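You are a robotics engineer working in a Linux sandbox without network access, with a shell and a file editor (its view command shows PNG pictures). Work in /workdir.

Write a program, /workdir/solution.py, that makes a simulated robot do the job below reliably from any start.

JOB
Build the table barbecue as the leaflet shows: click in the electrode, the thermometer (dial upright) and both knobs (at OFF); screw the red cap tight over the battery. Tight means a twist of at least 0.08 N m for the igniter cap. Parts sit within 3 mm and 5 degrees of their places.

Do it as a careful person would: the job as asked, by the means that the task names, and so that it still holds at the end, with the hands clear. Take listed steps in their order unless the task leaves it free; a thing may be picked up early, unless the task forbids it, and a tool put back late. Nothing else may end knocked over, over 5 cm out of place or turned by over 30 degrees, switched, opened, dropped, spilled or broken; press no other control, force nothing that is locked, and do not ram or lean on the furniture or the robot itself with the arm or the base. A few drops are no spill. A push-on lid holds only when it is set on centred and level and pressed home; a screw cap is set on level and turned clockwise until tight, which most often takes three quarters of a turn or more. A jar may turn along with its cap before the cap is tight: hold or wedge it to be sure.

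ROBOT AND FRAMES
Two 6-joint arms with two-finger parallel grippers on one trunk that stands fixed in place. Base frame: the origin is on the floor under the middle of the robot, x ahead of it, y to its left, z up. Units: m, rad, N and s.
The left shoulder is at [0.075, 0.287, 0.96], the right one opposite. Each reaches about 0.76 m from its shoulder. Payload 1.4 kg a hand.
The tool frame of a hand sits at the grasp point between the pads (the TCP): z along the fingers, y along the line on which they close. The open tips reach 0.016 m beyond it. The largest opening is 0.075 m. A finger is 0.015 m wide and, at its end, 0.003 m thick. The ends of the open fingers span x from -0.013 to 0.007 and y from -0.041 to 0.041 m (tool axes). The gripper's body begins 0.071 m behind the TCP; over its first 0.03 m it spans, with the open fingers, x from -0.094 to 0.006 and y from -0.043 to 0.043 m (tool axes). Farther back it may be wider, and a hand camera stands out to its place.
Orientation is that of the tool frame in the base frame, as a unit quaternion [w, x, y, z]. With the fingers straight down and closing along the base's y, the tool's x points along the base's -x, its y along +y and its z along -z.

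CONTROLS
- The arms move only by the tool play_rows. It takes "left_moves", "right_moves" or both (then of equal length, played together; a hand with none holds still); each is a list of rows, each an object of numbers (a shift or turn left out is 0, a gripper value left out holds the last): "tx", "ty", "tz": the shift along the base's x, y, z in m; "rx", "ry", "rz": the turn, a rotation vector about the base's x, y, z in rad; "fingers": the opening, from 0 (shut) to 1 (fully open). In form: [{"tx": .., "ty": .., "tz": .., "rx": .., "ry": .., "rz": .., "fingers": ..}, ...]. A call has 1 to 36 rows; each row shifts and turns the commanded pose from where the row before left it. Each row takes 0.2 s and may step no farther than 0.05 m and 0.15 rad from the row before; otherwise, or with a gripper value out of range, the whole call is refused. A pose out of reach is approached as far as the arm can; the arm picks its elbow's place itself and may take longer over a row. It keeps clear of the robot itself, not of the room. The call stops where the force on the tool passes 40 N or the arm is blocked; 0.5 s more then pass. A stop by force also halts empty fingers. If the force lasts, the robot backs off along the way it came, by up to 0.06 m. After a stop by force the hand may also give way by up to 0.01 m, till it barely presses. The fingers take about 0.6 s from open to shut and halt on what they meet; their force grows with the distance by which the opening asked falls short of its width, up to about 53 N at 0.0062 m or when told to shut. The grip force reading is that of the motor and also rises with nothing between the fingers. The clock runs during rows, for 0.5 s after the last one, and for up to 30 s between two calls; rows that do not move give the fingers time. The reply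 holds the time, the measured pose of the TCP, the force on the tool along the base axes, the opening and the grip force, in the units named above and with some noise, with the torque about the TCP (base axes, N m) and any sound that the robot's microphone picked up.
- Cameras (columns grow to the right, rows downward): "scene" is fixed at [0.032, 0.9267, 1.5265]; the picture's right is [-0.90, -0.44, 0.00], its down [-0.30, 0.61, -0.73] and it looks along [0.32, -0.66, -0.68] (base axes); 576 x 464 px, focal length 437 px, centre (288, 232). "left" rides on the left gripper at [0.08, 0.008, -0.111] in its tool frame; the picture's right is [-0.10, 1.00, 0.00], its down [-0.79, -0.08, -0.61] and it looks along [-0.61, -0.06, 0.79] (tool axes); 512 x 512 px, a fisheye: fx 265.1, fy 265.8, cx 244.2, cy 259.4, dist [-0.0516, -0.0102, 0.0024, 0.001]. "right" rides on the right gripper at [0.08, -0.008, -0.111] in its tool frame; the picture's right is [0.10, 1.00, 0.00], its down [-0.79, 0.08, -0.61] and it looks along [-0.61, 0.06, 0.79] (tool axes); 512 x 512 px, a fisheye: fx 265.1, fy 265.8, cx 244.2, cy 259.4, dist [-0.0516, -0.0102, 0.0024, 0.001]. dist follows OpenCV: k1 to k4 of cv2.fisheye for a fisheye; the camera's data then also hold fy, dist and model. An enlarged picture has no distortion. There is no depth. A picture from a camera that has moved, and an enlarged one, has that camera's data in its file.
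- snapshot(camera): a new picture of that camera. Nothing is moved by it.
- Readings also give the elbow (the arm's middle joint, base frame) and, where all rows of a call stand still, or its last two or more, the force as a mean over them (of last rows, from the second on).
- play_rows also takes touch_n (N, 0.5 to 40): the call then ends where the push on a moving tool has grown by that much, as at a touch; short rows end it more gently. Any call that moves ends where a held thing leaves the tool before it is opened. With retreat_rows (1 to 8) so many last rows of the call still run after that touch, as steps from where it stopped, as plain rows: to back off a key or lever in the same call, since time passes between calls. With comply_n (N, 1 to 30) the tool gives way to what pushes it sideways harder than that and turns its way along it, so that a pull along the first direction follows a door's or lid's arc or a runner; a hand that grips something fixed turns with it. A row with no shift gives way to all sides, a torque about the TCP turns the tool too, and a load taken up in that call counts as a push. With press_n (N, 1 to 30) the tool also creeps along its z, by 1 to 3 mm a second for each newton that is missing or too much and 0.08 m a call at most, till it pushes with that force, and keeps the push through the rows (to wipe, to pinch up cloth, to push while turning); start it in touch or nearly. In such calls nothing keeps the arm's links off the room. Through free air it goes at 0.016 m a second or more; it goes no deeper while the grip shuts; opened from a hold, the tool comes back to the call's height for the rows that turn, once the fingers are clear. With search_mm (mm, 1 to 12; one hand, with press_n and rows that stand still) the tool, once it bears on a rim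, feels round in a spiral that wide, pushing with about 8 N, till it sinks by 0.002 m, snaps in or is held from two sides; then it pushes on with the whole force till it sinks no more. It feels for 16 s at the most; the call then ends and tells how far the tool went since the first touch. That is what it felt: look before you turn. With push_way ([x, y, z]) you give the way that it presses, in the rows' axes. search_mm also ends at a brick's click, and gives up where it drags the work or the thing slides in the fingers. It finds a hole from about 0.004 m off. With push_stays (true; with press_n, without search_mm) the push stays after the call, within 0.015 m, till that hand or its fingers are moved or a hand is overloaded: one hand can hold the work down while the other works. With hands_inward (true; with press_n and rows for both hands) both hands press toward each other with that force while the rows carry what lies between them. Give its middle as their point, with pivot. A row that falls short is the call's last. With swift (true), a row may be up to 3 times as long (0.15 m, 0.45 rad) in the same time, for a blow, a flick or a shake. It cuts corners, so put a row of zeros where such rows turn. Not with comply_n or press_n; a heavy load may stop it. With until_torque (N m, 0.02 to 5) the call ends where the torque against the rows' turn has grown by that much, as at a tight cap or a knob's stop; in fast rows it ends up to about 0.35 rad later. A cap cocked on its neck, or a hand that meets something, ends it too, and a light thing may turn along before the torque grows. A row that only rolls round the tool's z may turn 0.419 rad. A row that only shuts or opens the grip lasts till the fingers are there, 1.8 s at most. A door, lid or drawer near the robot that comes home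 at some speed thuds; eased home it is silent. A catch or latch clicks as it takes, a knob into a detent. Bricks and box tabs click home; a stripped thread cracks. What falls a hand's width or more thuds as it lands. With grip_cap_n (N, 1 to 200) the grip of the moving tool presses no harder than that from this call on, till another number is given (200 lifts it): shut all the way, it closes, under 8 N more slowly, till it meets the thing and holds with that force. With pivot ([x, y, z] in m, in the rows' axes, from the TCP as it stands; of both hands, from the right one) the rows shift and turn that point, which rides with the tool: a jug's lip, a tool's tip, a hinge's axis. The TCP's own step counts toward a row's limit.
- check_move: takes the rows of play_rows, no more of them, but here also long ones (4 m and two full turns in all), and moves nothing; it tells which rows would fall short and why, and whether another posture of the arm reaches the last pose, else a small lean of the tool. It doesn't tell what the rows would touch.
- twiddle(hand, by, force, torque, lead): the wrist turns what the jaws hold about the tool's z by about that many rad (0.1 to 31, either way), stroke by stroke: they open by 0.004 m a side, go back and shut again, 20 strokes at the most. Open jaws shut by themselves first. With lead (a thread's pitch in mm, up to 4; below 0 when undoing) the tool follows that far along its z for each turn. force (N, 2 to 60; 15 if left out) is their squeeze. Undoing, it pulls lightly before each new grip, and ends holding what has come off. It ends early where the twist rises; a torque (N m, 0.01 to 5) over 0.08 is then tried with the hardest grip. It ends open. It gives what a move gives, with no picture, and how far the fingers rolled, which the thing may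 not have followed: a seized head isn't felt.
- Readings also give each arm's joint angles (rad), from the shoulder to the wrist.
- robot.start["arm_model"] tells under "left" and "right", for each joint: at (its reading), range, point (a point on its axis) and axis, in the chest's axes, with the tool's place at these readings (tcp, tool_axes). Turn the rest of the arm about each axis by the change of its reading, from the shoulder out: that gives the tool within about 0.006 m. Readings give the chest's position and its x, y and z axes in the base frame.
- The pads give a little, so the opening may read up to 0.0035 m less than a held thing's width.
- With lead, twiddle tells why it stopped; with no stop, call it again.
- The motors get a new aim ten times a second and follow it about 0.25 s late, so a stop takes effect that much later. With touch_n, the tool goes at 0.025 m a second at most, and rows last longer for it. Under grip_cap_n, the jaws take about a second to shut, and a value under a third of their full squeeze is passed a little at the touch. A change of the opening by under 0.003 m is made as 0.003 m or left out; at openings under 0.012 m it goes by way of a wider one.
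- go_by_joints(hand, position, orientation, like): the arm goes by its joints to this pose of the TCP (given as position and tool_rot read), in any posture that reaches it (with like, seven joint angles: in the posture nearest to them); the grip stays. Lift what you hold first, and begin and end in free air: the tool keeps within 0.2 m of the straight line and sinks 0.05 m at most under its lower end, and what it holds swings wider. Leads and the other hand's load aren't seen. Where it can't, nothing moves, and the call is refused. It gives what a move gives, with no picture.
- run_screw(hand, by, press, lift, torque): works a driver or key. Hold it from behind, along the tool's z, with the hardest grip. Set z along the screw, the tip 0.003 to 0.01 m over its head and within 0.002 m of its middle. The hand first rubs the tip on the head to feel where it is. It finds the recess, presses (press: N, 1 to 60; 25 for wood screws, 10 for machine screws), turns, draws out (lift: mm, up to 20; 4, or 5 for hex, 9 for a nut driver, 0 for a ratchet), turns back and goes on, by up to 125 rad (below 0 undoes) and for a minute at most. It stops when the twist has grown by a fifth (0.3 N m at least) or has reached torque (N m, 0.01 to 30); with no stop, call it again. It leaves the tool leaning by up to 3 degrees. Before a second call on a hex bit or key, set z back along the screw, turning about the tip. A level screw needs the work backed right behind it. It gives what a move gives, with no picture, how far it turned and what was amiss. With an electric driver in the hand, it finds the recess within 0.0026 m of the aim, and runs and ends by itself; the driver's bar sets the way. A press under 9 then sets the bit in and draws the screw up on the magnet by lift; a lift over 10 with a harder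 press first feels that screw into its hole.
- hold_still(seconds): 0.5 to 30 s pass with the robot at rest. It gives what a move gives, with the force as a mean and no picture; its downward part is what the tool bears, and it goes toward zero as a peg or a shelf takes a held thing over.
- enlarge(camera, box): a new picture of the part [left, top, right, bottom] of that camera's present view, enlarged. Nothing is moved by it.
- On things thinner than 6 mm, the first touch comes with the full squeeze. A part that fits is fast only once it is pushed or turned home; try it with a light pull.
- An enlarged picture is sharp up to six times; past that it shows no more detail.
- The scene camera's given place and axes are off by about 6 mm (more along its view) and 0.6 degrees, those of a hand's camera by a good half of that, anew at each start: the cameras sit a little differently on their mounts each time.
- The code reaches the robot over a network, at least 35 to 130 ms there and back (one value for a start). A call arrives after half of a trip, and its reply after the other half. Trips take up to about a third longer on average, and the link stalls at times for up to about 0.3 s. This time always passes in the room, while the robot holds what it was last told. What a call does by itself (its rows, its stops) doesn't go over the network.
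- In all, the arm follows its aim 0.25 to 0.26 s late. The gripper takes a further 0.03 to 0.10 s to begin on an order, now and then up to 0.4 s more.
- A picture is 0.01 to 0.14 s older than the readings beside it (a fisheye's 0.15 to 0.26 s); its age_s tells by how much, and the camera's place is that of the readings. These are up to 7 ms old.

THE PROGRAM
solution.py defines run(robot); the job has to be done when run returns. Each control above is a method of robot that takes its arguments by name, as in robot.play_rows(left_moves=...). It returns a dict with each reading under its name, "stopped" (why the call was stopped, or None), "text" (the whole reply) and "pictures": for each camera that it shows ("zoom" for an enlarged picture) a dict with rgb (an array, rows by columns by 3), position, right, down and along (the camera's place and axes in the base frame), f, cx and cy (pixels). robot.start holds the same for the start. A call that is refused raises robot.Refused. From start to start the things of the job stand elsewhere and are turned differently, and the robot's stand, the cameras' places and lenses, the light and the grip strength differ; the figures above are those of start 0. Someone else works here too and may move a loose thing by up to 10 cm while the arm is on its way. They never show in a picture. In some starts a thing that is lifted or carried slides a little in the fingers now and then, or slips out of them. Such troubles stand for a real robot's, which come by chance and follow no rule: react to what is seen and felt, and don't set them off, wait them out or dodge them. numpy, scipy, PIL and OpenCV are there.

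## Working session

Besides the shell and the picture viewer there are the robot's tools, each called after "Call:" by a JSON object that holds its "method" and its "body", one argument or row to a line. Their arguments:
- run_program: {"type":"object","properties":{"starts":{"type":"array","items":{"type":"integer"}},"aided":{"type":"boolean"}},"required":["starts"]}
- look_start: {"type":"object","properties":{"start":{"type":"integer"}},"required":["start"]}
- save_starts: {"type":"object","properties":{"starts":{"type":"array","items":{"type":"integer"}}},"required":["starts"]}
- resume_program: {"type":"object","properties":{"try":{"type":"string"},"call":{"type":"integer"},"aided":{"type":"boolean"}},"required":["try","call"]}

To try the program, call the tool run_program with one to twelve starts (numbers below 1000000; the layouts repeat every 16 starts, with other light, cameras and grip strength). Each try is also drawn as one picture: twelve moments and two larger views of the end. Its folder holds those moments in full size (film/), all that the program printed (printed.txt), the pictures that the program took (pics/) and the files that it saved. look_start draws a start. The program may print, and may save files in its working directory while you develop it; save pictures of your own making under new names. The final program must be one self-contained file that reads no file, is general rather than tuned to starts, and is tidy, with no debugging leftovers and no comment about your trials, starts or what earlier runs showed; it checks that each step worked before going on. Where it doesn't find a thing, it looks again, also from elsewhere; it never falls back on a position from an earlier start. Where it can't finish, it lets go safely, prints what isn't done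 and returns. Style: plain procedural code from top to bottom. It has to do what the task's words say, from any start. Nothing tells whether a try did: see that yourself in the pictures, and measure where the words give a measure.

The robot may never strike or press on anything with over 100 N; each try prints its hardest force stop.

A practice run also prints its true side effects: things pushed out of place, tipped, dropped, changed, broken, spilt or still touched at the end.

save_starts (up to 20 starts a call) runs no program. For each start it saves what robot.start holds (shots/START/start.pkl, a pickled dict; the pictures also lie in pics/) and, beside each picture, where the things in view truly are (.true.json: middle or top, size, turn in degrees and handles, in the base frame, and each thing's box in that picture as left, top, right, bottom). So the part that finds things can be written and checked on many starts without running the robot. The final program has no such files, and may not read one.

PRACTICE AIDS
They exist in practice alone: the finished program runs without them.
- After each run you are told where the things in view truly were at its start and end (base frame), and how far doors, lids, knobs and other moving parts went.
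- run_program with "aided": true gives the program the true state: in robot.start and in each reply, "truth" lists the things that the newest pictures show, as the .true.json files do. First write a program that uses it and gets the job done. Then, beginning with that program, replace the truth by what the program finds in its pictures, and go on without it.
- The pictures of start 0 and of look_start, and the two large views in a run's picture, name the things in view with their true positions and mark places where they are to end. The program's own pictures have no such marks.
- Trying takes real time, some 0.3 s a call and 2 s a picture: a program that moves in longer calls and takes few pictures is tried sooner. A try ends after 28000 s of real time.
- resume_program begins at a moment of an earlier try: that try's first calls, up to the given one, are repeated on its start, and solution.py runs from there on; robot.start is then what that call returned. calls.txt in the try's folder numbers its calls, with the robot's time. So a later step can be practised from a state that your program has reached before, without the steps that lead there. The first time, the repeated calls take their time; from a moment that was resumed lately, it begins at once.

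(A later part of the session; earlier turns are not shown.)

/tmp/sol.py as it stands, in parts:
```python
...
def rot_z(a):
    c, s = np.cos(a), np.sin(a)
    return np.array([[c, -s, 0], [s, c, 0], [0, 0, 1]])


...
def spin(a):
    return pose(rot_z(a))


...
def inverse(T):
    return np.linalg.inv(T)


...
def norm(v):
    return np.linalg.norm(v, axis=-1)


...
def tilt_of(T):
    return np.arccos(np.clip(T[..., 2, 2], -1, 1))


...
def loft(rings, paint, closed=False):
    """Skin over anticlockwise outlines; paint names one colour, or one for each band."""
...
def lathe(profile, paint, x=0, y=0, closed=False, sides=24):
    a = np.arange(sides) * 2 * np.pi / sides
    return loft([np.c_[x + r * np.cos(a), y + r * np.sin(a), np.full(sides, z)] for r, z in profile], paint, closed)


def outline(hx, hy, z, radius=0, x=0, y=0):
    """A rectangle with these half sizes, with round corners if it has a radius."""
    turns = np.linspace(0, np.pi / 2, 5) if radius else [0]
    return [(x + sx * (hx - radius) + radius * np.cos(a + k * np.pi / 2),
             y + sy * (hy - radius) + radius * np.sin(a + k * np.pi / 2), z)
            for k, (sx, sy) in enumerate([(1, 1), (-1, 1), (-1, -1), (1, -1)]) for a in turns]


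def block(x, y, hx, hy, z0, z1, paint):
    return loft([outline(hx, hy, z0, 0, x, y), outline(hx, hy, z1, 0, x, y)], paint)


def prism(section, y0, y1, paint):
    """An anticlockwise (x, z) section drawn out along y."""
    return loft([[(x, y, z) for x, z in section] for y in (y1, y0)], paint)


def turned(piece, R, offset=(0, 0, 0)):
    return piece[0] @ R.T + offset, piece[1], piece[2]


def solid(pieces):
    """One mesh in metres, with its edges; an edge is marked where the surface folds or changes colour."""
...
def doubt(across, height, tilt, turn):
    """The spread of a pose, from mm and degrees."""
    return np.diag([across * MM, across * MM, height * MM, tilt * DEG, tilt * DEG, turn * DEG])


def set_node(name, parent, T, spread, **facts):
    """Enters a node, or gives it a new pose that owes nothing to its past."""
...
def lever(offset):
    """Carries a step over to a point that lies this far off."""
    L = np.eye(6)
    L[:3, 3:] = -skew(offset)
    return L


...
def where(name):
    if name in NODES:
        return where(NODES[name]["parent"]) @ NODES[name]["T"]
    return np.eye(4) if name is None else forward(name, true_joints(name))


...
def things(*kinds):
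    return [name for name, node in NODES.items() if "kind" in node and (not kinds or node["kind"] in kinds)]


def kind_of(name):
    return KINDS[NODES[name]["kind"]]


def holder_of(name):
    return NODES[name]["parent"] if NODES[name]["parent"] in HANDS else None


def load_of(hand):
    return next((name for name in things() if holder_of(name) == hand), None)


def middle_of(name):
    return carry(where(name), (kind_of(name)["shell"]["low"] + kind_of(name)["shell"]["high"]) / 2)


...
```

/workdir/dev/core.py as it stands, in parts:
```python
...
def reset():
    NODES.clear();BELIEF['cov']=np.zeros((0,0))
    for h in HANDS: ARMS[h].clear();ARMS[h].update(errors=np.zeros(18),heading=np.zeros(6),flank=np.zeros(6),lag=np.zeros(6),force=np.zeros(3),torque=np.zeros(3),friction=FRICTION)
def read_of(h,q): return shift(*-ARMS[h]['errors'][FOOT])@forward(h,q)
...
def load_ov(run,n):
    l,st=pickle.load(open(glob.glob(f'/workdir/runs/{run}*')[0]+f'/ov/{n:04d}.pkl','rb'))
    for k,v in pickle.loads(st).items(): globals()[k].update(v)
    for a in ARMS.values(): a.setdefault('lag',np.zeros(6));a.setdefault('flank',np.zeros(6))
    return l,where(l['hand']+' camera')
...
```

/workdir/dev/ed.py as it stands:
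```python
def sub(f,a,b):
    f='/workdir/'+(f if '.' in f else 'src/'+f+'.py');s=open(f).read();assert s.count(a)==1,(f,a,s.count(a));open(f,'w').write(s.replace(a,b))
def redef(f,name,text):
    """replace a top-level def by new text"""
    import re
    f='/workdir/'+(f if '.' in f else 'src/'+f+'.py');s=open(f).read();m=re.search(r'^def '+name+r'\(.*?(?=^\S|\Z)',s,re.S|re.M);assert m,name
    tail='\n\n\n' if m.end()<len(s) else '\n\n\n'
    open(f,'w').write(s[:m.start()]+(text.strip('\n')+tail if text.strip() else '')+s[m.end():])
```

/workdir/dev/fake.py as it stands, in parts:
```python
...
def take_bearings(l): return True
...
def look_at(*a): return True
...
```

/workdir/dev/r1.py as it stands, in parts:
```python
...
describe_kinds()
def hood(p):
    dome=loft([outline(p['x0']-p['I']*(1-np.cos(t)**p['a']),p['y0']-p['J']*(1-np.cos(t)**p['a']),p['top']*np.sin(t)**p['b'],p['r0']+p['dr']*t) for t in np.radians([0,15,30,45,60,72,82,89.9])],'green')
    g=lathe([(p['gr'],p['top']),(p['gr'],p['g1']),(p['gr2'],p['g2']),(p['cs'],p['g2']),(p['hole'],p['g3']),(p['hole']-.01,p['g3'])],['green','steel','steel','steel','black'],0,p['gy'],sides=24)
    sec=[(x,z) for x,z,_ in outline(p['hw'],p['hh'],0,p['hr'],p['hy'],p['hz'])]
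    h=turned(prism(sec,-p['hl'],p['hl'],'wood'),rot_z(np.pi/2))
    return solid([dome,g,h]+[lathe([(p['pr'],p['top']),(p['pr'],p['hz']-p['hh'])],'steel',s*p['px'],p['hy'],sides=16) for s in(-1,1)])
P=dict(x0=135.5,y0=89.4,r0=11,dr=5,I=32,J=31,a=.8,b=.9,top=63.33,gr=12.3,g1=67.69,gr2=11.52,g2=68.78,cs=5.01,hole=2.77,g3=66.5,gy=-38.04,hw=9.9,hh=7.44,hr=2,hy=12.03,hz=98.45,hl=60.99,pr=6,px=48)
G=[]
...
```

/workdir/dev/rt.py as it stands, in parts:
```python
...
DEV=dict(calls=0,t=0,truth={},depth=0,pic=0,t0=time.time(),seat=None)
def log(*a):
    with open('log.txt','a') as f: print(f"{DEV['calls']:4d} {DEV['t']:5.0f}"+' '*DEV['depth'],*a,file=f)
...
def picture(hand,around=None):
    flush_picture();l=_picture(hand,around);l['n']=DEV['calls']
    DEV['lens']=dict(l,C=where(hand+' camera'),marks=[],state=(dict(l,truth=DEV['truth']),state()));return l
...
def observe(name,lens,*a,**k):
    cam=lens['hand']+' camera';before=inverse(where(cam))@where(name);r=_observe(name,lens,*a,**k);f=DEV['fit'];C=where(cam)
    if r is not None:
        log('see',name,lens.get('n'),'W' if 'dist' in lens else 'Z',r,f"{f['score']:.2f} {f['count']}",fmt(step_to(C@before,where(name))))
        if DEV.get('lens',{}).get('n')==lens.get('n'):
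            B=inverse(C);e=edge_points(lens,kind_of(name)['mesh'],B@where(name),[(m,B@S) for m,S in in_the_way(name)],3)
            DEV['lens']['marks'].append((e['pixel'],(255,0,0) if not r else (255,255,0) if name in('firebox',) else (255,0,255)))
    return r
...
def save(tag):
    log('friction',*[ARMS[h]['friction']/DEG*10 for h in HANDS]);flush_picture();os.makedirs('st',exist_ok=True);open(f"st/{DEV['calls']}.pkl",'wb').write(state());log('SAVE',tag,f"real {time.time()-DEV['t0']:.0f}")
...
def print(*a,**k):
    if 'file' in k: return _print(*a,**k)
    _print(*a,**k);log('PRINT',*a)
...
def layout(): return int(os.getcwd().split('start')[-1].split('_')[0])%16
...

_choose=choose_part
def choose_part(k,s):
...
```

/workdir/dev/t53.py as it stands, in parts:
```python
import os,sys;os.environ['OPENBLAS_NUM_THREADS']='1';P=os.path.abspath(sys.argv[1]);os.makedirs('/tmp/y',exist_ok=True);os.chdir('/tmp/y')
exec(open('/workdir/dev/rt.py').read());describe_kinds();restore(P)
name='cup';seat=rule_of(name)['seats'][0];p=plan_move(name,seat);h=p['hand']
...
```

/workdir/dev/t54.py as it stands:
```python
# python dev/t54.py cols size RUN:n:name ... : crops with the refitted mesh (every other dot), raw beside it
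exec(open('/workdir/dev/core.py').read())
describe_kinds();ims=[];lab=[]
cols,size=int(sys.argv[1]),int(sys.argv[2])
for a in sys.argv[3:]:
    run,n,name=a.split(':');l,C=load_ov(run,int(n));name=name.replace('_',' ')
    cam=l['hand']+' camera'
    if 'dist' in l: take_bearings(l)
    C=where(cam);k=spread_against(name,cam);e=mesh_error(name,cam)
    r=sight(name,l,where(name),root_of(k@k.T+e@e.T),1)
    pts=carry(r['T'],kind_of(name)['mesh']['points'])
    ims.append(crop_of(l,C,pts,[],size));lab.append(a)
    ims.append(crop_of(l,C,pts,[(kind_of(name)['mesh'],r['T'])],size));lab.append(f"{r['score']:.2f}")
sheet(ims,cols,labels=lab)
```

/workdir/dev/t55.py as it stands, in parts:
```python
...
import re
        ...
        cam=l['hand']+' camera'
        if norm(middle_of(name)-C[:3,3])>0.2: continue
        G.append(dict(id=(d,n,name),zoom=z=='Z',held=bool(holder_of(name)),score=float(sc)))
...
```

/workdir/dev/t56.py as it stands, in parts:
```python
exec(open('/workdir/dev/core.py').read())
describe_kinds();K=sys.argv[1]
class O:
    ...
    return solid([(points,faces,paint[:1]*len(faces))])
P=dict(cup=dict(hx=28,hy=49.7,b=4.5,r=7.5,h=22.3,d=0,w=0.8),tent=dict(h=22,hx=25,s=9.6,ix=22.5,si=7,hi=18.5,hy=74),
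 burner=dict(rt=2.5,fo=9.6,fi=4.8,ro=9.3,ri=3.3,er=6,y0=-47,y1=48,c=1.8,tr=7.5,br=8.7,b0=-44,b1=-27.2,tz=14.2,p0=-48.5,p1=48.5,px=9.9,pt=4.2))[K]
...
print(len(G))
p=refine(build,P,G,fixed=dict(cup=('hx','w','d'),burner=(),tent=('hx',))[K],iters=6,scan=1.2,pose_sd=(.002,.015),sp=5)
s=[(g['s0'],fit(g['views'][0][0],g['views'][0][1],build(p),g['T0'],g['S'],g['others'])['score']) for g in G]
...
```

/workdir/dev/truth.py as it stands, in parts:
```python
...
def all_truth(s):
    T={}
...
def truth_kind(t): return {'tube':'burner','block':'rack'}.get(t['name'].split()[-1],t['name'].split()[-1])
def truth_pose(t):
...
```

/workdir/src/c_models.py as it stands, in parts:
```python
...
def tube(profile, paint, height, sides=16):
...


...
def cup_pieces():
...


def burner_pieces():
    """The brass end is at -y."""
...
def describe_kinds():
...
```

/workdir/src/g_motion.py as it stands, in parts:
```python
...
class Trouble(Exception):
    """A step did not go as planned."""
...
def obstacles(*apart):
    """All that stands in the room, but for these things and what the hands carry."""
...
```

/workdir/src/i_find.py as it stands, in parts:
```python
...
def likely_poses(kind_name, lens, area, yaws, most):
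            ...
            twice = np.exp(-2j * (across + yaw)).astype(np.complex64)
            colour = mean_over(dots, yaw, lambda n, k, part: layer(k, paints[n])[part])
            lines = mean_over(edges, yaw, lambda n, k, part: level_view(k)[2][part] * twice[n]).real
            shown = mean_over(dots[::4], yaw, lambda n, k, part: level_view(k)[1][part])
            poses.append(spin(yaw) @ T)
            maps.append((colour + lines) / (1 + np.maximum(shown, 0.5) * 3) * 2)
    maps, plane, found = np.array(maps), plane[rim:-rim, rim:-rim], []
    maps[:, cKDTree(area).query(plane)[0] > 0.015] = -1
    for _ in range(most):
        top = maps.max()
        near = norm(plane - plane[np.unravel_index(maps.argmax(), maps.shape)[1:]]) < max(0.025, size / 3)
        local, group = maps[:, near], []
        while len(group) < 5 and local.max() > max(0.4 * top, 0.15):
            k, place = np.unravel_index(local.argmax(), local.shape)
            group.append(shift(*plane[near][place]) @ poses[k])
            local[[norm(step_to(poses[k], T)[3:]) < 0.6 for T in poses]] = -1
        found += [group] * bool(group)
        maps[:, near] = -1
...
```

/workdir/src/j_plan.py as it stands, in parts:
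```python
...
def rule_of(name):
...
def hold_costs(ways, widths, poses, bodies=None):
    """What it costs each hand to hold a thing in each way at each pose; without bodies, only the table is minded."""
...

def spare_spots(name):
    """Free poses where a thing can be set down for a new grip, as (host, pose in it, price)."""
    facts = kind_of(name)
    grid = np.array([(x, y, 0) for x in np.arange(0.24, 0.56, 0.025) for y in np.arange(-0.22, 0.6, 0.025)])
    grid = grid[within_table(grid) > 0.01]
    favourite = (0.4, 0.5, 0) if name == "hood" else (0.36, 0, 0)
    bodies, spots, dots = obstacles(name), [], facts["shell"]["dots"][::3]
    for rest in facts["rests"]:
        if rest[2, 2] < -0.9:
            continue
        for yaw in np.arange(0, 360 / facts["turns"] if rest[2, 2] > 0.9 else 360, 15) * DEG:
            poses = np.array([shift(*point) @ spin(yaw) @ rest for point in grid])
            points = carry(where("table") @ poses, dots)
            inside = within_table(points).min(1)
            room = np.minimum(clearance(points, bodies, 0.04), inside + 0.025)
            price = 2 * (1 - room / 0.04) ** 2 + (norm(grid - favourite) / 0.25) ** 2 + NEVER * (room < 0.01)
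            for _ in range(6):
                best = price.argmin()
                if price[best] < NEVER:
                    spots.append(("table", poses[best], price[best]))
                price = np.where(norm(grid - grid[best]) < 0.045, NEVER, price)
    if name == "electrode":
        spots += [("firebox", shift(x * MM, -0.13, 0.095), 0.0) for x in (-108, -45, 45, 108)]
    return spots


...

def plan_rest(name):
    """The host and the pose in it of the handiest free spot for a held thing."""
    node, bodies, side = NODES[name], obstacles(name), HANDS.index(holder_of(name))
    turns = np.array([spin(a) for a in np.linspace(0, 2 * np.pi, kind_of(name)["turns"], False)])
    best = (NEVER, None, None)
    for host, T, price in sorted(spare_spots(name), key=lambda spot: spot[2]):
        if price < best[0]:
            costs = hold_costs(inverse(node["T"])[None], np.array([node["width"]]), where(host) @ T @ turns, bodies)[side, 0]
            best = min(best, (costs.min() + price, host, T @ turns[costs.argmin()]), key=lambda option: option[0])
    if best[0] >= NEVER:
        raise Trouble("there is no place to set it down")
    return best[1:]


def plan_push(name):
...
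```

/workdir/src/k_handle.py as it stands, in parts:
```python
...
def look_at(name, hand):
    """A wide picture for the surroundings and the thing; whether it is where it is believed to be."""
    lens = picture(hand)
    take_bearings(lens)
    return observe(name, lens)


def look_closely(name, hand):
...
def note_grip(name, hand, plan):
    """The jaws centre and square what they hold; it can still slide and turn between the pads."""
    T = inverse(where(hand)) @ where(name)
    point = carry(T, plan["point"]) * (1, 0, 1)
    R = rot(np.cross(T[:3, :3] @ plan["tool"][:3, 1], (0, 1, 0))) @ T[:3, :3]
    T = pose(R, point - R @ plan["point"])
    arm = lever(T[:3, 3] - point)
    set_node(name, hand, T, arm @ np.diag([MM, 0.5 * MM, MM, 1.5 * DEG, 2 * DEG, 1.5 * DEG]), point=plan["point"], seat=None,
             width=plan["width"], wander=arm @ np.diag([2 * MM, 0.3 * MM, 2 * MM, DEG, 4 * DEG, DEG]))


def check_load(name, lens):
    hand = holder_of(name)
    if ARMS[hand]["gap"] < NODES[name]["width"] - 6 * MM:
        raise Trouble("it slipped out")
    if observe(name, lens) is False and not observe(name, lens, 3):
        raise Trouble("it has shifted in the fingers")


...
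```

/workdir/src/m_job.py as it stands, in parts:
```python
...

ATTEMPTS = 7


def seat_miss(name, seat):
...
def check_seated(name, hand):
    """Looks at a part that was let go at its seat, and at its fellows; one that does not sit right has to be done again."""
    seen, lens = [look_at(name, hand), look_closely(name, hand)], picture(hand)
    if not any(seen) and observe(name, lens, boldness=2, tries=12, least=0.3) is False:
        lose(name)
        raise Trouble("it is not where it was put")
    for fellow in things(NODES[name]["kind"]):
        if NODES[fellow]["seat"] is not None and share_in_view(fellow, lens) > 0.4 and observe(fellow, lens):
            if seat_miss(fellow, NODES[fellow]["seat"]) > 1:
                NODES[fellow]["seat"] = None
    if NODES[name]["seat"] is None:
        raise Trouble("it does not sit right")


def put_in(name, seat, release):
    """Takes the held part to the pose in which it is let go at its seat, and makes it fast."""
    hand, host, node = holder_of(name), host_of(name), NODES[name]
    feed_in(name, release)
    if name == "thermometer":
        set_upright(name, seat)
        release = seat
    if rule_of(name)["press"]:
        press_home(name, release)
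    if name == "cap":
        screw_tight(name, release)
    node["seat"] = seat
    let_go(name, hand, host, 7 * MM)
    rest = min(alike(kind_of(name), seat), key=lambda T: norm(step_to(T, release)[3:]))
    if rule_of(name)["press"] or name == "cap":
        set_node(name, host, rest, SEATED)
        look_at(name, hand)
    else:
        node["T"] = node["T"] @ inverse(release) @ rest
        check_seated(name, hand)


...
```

```bash
cd /workdir; python - <<'E'
exec(open('/workdir/dev/ed.py').read())
redef('c_models','cup_pieces','''def cup_pieces():
    def bowl(inset, floor, radius, angles):
        return [outline(28 - inset - radius * (1 - np.sin(a)), 49.8 - inset - radius * (1 - np.sin(a)),
                        floor + radius * (1 - np.cos(a)), 7.2 - inset - radius * (1 - np.sin(a))) for a in angles]

    bends = np.radians([0, 22, 45, 67, 90])
    rim = [outline(28 - inset, 49.8 - inset, 22.6, 7.2 - inset) for inset in (0, 0.7)]
    return ([loft(bowl(0, 0, 5, bends) + rim + bowl(0.7, 1, 4, bends[::-1]), "steel")],
            [block(0, 0, 28, 49.8, 0, 22.6, "steel")])
''')
redef('c_models','burner_pieces','''def burner_pieces():
    """The brass end is at -y."""
    rings = [lathe([(9.7, 0), (9.7, 1.7), (inner, 1.7), (inner, 0)], "steel", 0, y, True, 16)
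             for inner, y in ((4.6, -57), (3.1, 57))]
    body = tube([(6.1, -48), (8.2, -45.6), (8.9, -44.2), (8.9, -27.3), (8.2, -27.2), (8.2, 45.6), (6.1, 48)],
                ["brown", "brass", "brass", "brass", "brown", "brown"], 13)
    return (rings + [block(0, 0, 9.95, 48.6, 0, 3.5, "brown"), body],
            [block(0, 0, 10, 48.5, 0, 22, "brown"), block(0, 0, 9.7, 66.7, 0, 3, "steel")])
''')
E
cat dev/ed.py; for k in hood knob grate battery thermometer; do python dev/t55.py $k | cut -c1-700; echo; done
```

```text
def sub(f,a,b):
    f='/workdir/'+(f if '.' in f else 'src/'+f+'.py');s=open(f).read();assert s.count(a)==1,(f,a,s.count(a));open(f,'w').write(s.replace(a,b))
def redef(f,name,text):
    """replace a top-level def by new text"""
    import re
    f='/workdir/'+(f if '.' in f else 'src/'+f+'.py');s=open(f).read();m=re.search(r'^def '+name+r'\(.*?(?=^\S|\Z)',s,re.S|re.M);assert m,name
    tail='\n\n\n' if m.end()<len(s) else '\n\n\n'
    open(f,'w').write(s[:m.start()]+(text.strip('\n')+tail if text.strip() else '')+s[m.end():])
23 10 6
27_12 193 W  0.52; 27_12 194 Z  0.56; 27_12 196 Z  0.53; 27_12 201 Z  0.45; 27_12 205 Z H 0.44; 27_12 209 W H 0.46; 27_12 211 W H 0.47; 27_12 214 W H 0.46; 27_12 218 W H 0.45; 27_12 223 W H 0.48; 27_12 227 W  0.53; 27_12 228 Z  0.53; 27_12 252 W  0.43; 27_12 253 Z  0.29; 27_12 255 W  0.43; 27_12 256 Z  0.38; 27_12 260 W  0.42; 27_12 261 Z  0.38; 27_12 268 W  0.4; 27_12 269 Z  0.3; 27_12 276 W  0.39; 27_12 277 Z  0.4; 27_12 279 W  0.4; 

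85 48 58
26_12 26 W  0.68; 26_12 27 Z  0.33; 27_12 25 W  0.73; 27_12 26 Z  0.5; 27_12 30 Z  0.51; 27_12 36 Z  0.47; 27_12 40 Z H 0.49; 27_12 44 W H 0.58; 27_12 45 Z H 0.46; 27_12 47 W H 0.56; 27_12 48 Z H 0.42; 27_12 55 W H 0.57; 27_12 56 Z H 0.43; 27_12 62 W H 0.58; 27_12 63 Z H 0.44; 27_12 73 W H 0.56; 27_12 74 Z H 0.43; 27_12 76 W H 0.33; 27_12 77 Z H 0.58; 27_12 81 W  0.52; 27_12 82 Z  0.31; 27_12 86 W  0.72; 27_12 87 Z  0.5; 27_12 90 Z  0.51; 27_12 96 Z  0.45; 27_12 100 Z H 0.45; 27_12 104 W H 0.62; 27_12 105 Z H 0.44; 27_12 107 W H 0.64; 27_12 108 Z H 0.45; 27_12 115 W H 0.64; 27_12 116 Z H 0.47; 27_12 123 W H 0.66; 27_12 124 Z H 0.42; 27_12 126 W H 0.7; 27_12 127 Z H 0.5; 27_12 131 W  0.64; 27

46 9 34
27_6 180 W  0.39; 27_6 181 Z  0.36; 28_6 111 W  0.4; 28_6 112 Z  0.58; 28_6 114 Z  0.6; 28_6 124 Z H 0.68; 28_6 128 W H 0.57; 28_6 130 W H 0.54; 28_6 132 W H 0.54; 28_6 135 W H 0.53; 28_6 137 W H 0.53; 28_6 140 W H 0.56; 28_6 145 W H 0.56; 28_6 147 W H 0.55; 28_6 149 W H 0.55; 28_6 155 W H 0.55; 28_6 157 W H 0.55; 28_6 164 W H 0.56; 28_6 177 W H 0.51; 28_6 180 W H 0.56; 28_6 183 W H 0.55; 28_6 188 W H 0.54; 28_6 190 W H 0.53; 28_6 197 W H 0.53; 28_6 203 W H 0.54; 28_6 205 W H 0.54; 28_6 212 W H 0.55; 28_6 222 W H 0.55; 28_6 224 W H 0.55; 28_6 228 W H 0.54; 28_6 232 W H 0.53; 29_6 137 W H 0.51; 29_6 139 W H 0.52; 30_6 25 W  0.4; 30_6 26 Z  0.58; 30_6 29 Z  0.6; 30_6 38 Z H 0.69; 30_6 42 W H 0

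33 19 22
27_12 135 W  0.81; 27_12 136 Z  0.71; 27_12 139 Z  0.72; 27_12 145 Z  0.7; 27_12 149 Z H 0.66; 27_12 153 W H 0.88; 27_12 154 Z H 0.83; 27_12 156 W H 0.88; 27_12 157 Z H 0.85; 27_12 162 W H 0.89; 27_12 163 Z H 0.86; 27_12 170 W H 0.89; 27_12 171 Z H 0.84; 27_12 182 W H 0.91; 27_12 183 Z H 0.87; 27_12 187 W  0.32; 27_12 188 Z  0.16; 30_12 169 W  0.73; 30_12 170 Z  0.79; 30_12 173 Z  0.78; 30_12 182 Z H 0.81; 30_12 187 W H 0.81; 30_12 188 Z H 0.81; 30_12 190 W H 0.84; 30_12 191 Z H 0.82; 30_12 194 W H 0.82; 30_12 195 Z H 0.86; 30_12 202 W H 0.81; 30_12 203 Z H 0.85; 30_12 228 W H 0.62; 30_12 229 Z H 0.51; 30_12 233 W  0.58; 30_12 234 Z  0.68; 

19 11 13
27_12 233 W  0.61; 27_12 234 Z  0.68; 27_12 237 Z  0.66; 27_12 244 Z  0.59; 27_12 248 Z H 0.56; 27_12 252 W H 0.62; 27_12 253 Z H 0.56; 27_12 255 W H 0.62; 27_12 256 Z H 0.56; 27_12 260 W H 0.6; 27_12 261 Z H 0.55; 27_12 268 W H 0.6; 27_12 269 Z H 0.56; 27_12 276 W H 0.62; 27_12 277 Z H 0.63; 27_12 279 W H 0.54; 27_12 280 Z H 0.56; 27_12 284 W  0.53; 27_12 285 Z  0.61; 
```

```bash
cd /workdir; python - <<'E'
import pickle
for k in ('knob','grate'):
    for g in pickle.load(open(f'dev/views_{k}.pkl','rb')):
        if g['zoom'] and g['id'][0][-11:].startswith(('030','0_'),0) or (g['zoom'] and '030' in g['id'][0]): print(g['id'][1:],g['held'],g['score'],end=' ')
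E
python dev/t54.py 4 480 027_start12:201:hood 027_start12:253:hood 027_start12:105:knob_2 030_start6:38:grate_1 027_start12:256:thermometer 027_start12:244:thermometer 2>&1 | tail -3
```

```text
(26, 'knob 1') False 0.79 (30, 'knob 1') False 0.8 (38, 'knob 1') True 0.82 (43, 'knob 1') True 0.7 (46, 'knob 1') True 0.68 (50, 'knob 1') True 0.68 (63, 'knob 1') True 0.69 (66, 'knob 1') True 0.68 (71, 'knob 1') True 0.69 (77, 'knob 1') True 0.69 (80, 'knob 1') True 0.68 (86, 'knob 1') True 0.7 (101, 'knob 1') True 0.64 (105, 'knob 1') True 0.67 (110, 'knob 1') False 0.66 (115, 'knob 2') False 0.81 (118, 'knob 2') False 0.83 (127, 'knob 2') True 0.79 (132, 'knob 2') True 0.71 (135, 'knob 2') True 0.72 (141, 'knob 2') True 0.72 (155, 'knob 2') True 0.67 (159, 'knob 2') True 0.66 (164, 'knob 2') False 0.68 (26, 'grate 1') False 0.58 (29, 'grate 1') False 0.6 (38, 'grate 1') True 0.69 (68, 'grate 1') False 0.62 (73, 'grate 2') False 0.35 
```

View /workdir/v/a.png

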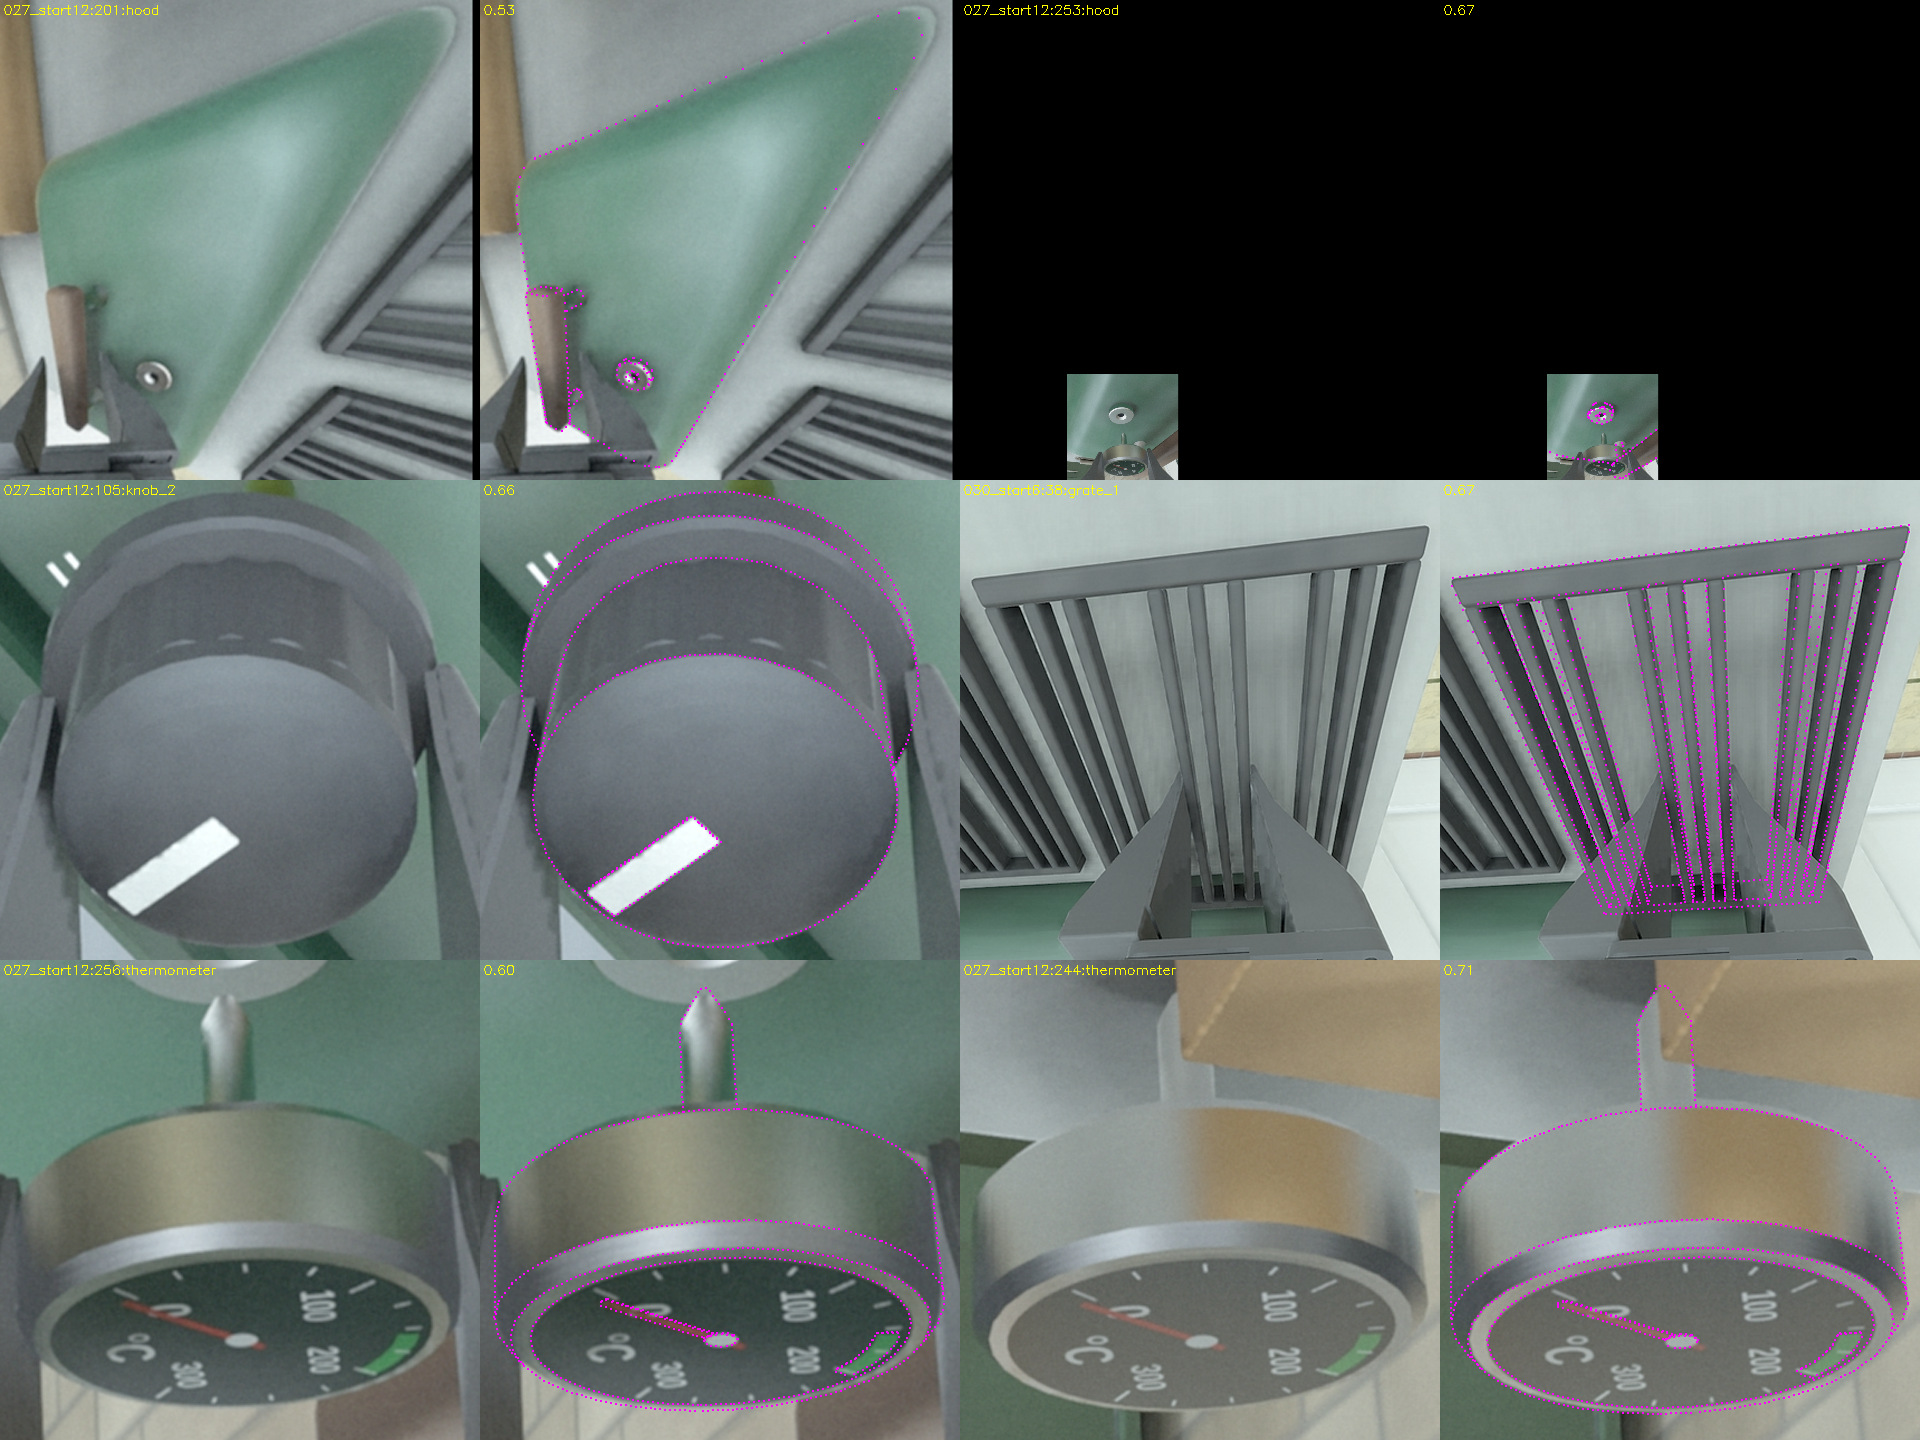

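```bash
cd /workdir; python - <<'E'
exec(open('/workdir/dev/ed.py').read())
sub('dev/t56.py',"P=dict(cup=",'''def hood(p):
    g=O(p);t=np.radians([0,15,30,45,60,72,82,89.9])
    dome=loft([outline(g.lx,g.ly,0,g.lr),outline(g.lx,g.ly,g.lz,g.lr)]+[outline(g.tx+(g.bx-g.tx)*np.cos(a)**g.e,g.ty+(g.by-g.ty)*np.cos(a)**g.e,g.lz+.01+(g.h-g.lz)*np.sin(a)**g.f,g.r0+g.r1*a) for a in t],'green')
    grommet=lathe([(g.gr,g.h),(g.gr,g.gz),(g.gr2,g.gt),(g.gi,g.gt),(g.gh,g.gb),(g.gh-.01,g.gb)],['green','steel','steel','steel','black'],0,g.gy)
    handle=turned(prism([q[:2] for q in outline(g.hw,g.hh,0,g.hr,g.hy,g.hz)],-g.hl,g.hl,'wood'),rot_z(np.pi/2))
    return solid([dome,grommet,handle]+[lathe([(g.pr,g.h),(g.pr,g.hz-g.hh)],'steel',s*g.px,g.hy,sides=12) for s in(-1,1)])
P=dict(hood=dict(lx=135.5,ly=90.5,lr=14,lz=3,tx=100.4,ty=54.4,bx=134,by=89,e=.8,f=.9,h=63.4,r0=12,r1=10,gr=12.2,gz=67.7,gr2=11.4,gt=68.8,gi=5,gh=2.8,gb=66.5,gy=-38,hw=9.8,hh=7.6,hr=2,hy=12.4,hz=97.8,hl=60.3,pr=5,px=48),cup=''')
sub('dev/t56.py',"fixed=dict(cup=","fixed=dict(hood=('e','f','hr'),cup=")
sub('dev/t56.py',"[::4]:","[::1 if K=='hood' else 4]:")
sub('dev/t55.py',">0.2: continue",">(0.42 if K=='hood' else 0.2): continue")
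E
python dev/t55.py hood | head -1; python dev/t56.py hood
```

```text
71 10 6Traceback (most recent call last):
  File "/workdir/dev/t56.py", line 30, in <module>
    if 'dist' in l: take_bearings(l)
                    ~~~~~~~~~~~~~^^^
  File "/workdir/src/h_sight.py", line 101, in take_bearings
    seen = observe("firebox", lens)
  File "/workdir/src/h_sight.py", line 80, in observe
    take_fit(name, camera, result, error)
    ~~~~~~~~^^^^^^^^^^^^^^^^^^^^^^^^^^^^^
  File "/workdir/src/f_world.py", line 177, in take_fit
    absorb(name, base, result["T"], damp @ result["info"], damp @ result["pull"])
    ~~~~~~^^^^^^^^^^^^^^^^^^^^^^^^^^^^^^^^^^^^^^^^^^^^^^^^^^^^^^^^^^^^^^^^^^^^^^^
  File "/workdir/src/f_world.py", line 163, in absorb
    apply_change(change)
    ~~~~~~~~~~~~^^^^^^^^
  File "/workdir/src/f_world.py", line 147, in apply_change
    node["T"] = nudge(node["T"], change[node["places"]])
                                 ~~~~~~^^^^^^^^^^^^^^^^
IndexError: index 156 is out of bounds for axis 0 with size 156
```

```bash
cd /workdir; python - <<'E'
exec(open('/workdir/dev/ed.py').read())
sub('dev/core.py',"    for k,v in pickle.loads(st).items(): globals()[k].update(v)","    NODES.clear()\n    for k,v in pickle.loads(st).items(): globals()[k].update(v)")
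E
python dev/t55.py hood | head -1; python dev/t56.py hood
```

```text
71 10 6
71
0 0.652 0.37 3.36 | 1 0.647 0.37 1.13 | 2 0.657 0.41 0.57 | 3 0.66 0.43 0.47 | 4 0.651 0.45 0.36 | 5 0.652 0.44 0.19 | 
dict(lx=133.91,ly=88.7,lr=11.32,lz=-1.7,tx=102.09,ty=56.23,bx=133.88,by=88.82,e=0.8,f=0.9,h=63.43,r0=7.15,r1=12.46,gr=12.35,gz=67.81,gr2=11.52,gt=68.85,gi=4.99,gh=2.73,gb=66.54,gy=-38.91,hw=10.22,hh=7.06,hr=2,hy=11.22,hz=98.39,hl=61.46,pr=5.76,px=48.04)
[0.6353 0.6167] [0.4687 0.4133]
[[0.58 0.57 0.53 0.54 0.55 0.67 0.78 0.79 0.76 0.77 0.69 0.73 0.69 0.71 0.62 0.66 0.68 0.72 0.62 0.64 0.57 0.47 0.52 0.51 0.52 0.5  0.51 0.58 0.55 0.55 0.52 0.52 0.52
  0.71 0.7  0.62 0.68 0.65 0.7  0.61 0.68 0.64 0.71 0.67 0.63 0.61 0.67 0.61 0.68 0.71 0.66 0.67 0.6  0.67 0.63 0.65 0.67 0.67 0.65 0.66 0.63 0.68 0.57 0.69 0.66 0.57
  0.67 0.65 0.76 0.67 0.59]
 [0.59 0.55 0.53 0.56 0.48 0.65 0.72 0.77 0.74 0.73 0.55 0.77 0.55 0.77 0.64 0.69 0.49 0.74 0.64 0.68 0.58 0.44 0.51 0.52 0.53 0.5  0.56 0.46 0.44 0.42 0.44 0.41 0.43
  0.5  0.69 0.61 0.69 0.51 0.71 0.61 0.68 0.5  0.72 0.68 0.64 0.63 0.68 0.64 0.71 0.71 0.68 0.67 0.61 0.67 0.67 0.68 0.67 0.68 0.64 0.67 0.61 0.7  0.59 0.71 0.69 0.54
  0.71 0.64 0.75 0.69 0.54]]
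```

```bash
cd /workdir; python - <<'E'
exec(open('/workdir/dev/ed.py').read())
sub('k_handle','''    if observe(name, lens) is False and not observe(name, lens, 3):''','''    if observe(name, lens) is False and not observe(name, lens, boldness=3, tries=9, least=0.35):''')
sub('m_job','''    if rule_of(name)["press"] or name == "cap":
        set_node(name, host, rest, SEATED)
        look_at(name, hand)
    else:
        node["T"] = node["T"] @ inverse(release) @ rest
        check_seated(name, hand)
''','''    set_node(name, host, rest, IN_SEAT, wander=3 * SEATED)
    if rule_of(name)["press"] or name == "cap":
        look_at(name, hand)
    else:
        check_seated(name, hand)
''')
sub('m_job','ATTEMPTS = 7\n','ATTEMPTS = 7\nIN_SEAT = doubt(0.7, 0.4, 0.5, 0.6)\n')
sub('m_job','''    seen, lens = [look_at(name, hand), look_closely(name, hand)], picture(hand)
    if not any(seen) and observe(name, lens, boldness=2, tries=12, least=0.3) is False:
''','''    lens = picture(hand)
    take_bearings(lens)
    seen = [observe(name, lens, tries=10), look_closely(name, hand)]
    if not any(seen) and observe(name, lens, boldness=2, tries=12, least=0.3) is False:
''')
sub('j_plan','def spare_spots(name):','def spare_spots(name, most=6, apart=0.045):')
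sub('j_plan','for _ in range(6):\n                best = price.argmin()','for _ in range(most):\n                best = price.argmin()')
sub('j_plan','norm(grid - grid[best]) < 0.045','norm(grid - grid[best]) < apart')
redef('j_plan','plan_rest','''def plan_rest(name):
    """The host and the pose in it of the handiest free spot for a held thing; the one that it came from may do."""
    node, side = NODES[name], HANDS.index(holder_of(name))
    way, width = inverse(node["T"])[None], np.array([node["width"]])
    turns = [spin(a) for a in np.linspace(0, 2 * np.pi, kind_of(name)["turns"], False)]
    spots = [(host, T @ turn, price) for host, T, price in spare_spots(name, 40, 0.02) for turn in turns] + node["origin"]
    poses = np.array([where(host) @ T for host, T, _ in spots])
    prices = np.array([price for _, _, price in spots])
    some = np.argsort(hold_costs(way, width, poses)[side, 0] + prices)[:400]
    costs = hold_costs(way, width, poses[some], obstacles(name))[side, 0] + prices[some]
    if costs.min() >= NEVER:
        raise Trouble("there is no place to set it down")
    return spots[some[costs.argmin()]][:2]
''')
sub('k_handle','''    arm = lever(T[:3, 3] - point)
    set_node(name, hand, T, arm @''','''    arm = lever(T[:3, 3] - point)
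    NODES[name]["origin"] = [("table", NODES[name]["T"], 1.0)] * (NODES[name]["parent"] == "table")
    set_node(name, hand, T, arm @''')
s=open('dev/rt.py').read()
s=s[:s.index('_choose=choose_part')]+'''_choose=choose_part;SKIP=[]
def odd_truth():
    for t in DEV['truth']:
        k=truth_kind(t)
        if k in SEATS:
            T=truth_pose(t)
            if not any(truth_kind(u)==k and norm(truth_pose(u)[:3,3]-T[:3,3])<.004 for u in all_truth(layout())) and not any(NODES[n]['seat'] is not None and norm(middle_of(n)[:2]-T[:2,3])<.03 for n in things(k)): log('TRUE',k,T[:3,3]/MM,'tilt %.0f'%(tilt_of(T)/DEG))
def choose_part(k,s):
    try: return _choose(k,s)
    except Trouble:
        save('notfound');SKIP.append((k,s));raise
_open=open_seats
def open_seats(): return [(k,s) for k,s in _open() if not any(k==a and s is b for a,b in SKIP)]
_survey=survey
def survey(rounds,wanted): _survey(rounds if rounds[0]==0 else rounds[:DEV.get('rounds',1)],wanted)
_scan2=scan
def scan(h):
    _scan2(h)
    if LOST: odd_truth()
'''
open('dev/rt.py','w').write(s)
E
cat > /tmp/t.py <<'E'
exec(open('/workdir/dev/core.py').read())
describe_kinds()
for run,n in (('041_start36',263),('041_start33',737)):
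    load_ov(run,n)
    nm=load_of('left') or load_of('right');NODES[nm]['origin']=[]
    t=time.time();print(nm,plan_rest(nm),time.time()-t)
E
python /tmp/t.py; cat dev/truth.py | head -40; W=200 ./lg 041_start33 737 800 | grep -v '^[0-9 ]*> '|head -50
```

```text
ROOM={0:(.716,.203),1:(.766,.253),2:(.766,.253),3:(.766,.203),4:(.766,.203),5:(.716,.103),6:(.616,.253),7:(.716,.203),8:(.766,.203),9:(.666,.203),10:(.716,.203),11:(.716,.253),12:(.666,.253),13:(.716,.153),14:(.716,.253),15:(.716,.203)}
STAND={0:(.232,.028),1:(.257,.013),2:(.28,.02),3:(.243,-.015),4:(.261,-.03),5:(.22,.003),6:(.209,.008),7:(.287,-.02),8:(.25,.013),9:(.218,.02),10:(.222,-.018),11:(.241,.036),12:(.252,.002),13:(.248,-.026),14:(.233,.024),15:(.24,-.018)}
def all_truth(s):
    T={}
    for f in glob.glob(f'/workdir/shots/{s%16}/pics/*.true.json'):
        for t in json.load(open(f))['things']: T[t['name'],tuple(t['centre'])]=t
    return list(T.values())
def truth_kind(t): return {'tube':'burner','block':'rack'}.get(t['name'].split()[-1],t['name'].split()[-1])
def truth_pose(t):
    k=truth_kind(t);T=pose(rot_z(t['yaw']*DEG),[*t['centre'][:2],t['foot_top_z'][0]-.74])
    if k=='firebox': T=T@shift(0,.0305,0)
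    if k=='knob': T=T@shift(0,-.001,0)
    if k in('electrode','thermometer','battery'): T=pose(rot_z(t['yaw']*DEG)@rot_y(t['tilt']*DEG),np.array(t['centre'])-[0,0,.74])@shift(0,0,-t['size'][2]/2)
    elif t.get('tilt',0)>2: T=T@pose(rot_y(t['tilt']*DEG))
    return T
def enter_truth(tr,s,sd=1):
    RIG['surveyed']=True
    cnt={}
    for t in tr:
        k=truth_kind(t);cnt[k]=cnt.get(k,0)+1;n=k+(f' {cnt[k]}' if k in('burner','tent','grate','knob') else '')
        set_node(n,'table',truth_pose(t),doubt(sd,.1,.05,sd),kind=k,wander=WANDERS.get(k,ON_TABLE),seat=None)
        if k=='firebox': set_node('stand','table',shift(*ROOM[s%16],0)@shift(.0124,.0064,0),doubt(8,0,0,.5),kind='stand',wander=doubt(0,0,0,0))
 737 974 see firebox 737 W True 0.67 395 -1.1 -0.1 -0.8 |0.0 0.2 0.0
 737 974 see tent 3 737 W True 0.71 120 -1.8 -0.1 0.4 |-0.8 -9.5 -0.2
 737 974 SEAT tent 3 believed -0.2 0.6 14.3 |9.8 -0.8 -0.4 true [-0. 0.5 0.] tilt 10 yaw 179
 738 977 TROUBLE put_in out of reach
 738 977 PRINT tent: out of reach
 738 977 RECOVER tent
 738 977 BACK_OFF left
 741 981 TRAVEL left [538. 278. 909.] tilt 6
 743 986 see firebox 743 W True 0.72 746 0.3 -0.2 0.0 |-0.0 -0.0 0.1
 743 986 stand now [-0.4 -11.7] missing 0
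 743 986 PRINT tent: there is no place to set it down
 743 986 RECOVER tent
 743 986 BACK_OFF left
 743 986 TRAVEL left [510. 233. 947.] tilt 6
 746 997 see firebox 746 W True 0.66 648 3.1 -1.7 1.1 |-0.2 -0.4 -0.2
 746 997 see stand 746 W True 0.87 78 -0.2 0.1 -1.3 |-0.0 0.2 0.0
 746 997 stand now [-0.3 -11.5] missing 0
 746 997 TROUBLE recover there is no place to set it down
 746 997 PRINT tent: there is no place to set it down
 746 997 PRINT tent: there is no place to set it down
 746 997 RECOVER tent
 746 997 BACK_OFF left
 746 997 TRAVEL left [520. 289. 944.] tilt 0
 749 1010 see firebox 749 W True 0.66 782 1.4 -0.1 0.5 |-0.1 -0.2 0.2
 749 1010 see stand 749 W True 0.69 84 -0.2 0.2 -0.4 |-0.0 0.1 0.1
 749 1010 stand now [-0.3 -11.6] missing 0
 749 1010 PRINT tent: there is no place to set it down
 749 1010 RECOVER tent
 749 1010 BACK_OFF left
 749 1010 TROUBLE recover there is no place to set it down
 749 1010 PRINT tent: there is no place to set it down
 749 1010 PRINT tent: there is no place to set it down
 749 1010 RECOVER tent
 749 1010 BACK_OFF left
 749 1010 PRINT tent: there is no place to set it down
 749 1010 RECOVER tent
 749 1010 BACK_OFF left
 749 1010 TROUBLE recover there is no place to set it down
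 749 1010 PRINT tent: there is no place to set it down
 749 1010 BACK_OFF left
 749 1010 PRINT left hand: there is no place to set it down
 749 1010 TRAVEL left [220. 480. 970.] tilt 0
 750 1017 BACK_OFF right
 752 1020 TRAVEL right [230. -490. 890.] tilt 0
 753 1021 PRINT Not done: tent, tent, grate, grate, knob, knob, battery, cap, hood, thermometerTraceback (most recent call last):
  File "/tmp/t.py", line 6, in <module>
    t=time.time();print(nm,plan_rest(nm),time.time()-t)
                           ~~~~~~~~~^^^^
  File "/workdir/src/j_plan.py", line 201, in plan_rest
    raise Trouble("there is no place to set it down")
Trouble: there is no place to set it down
```

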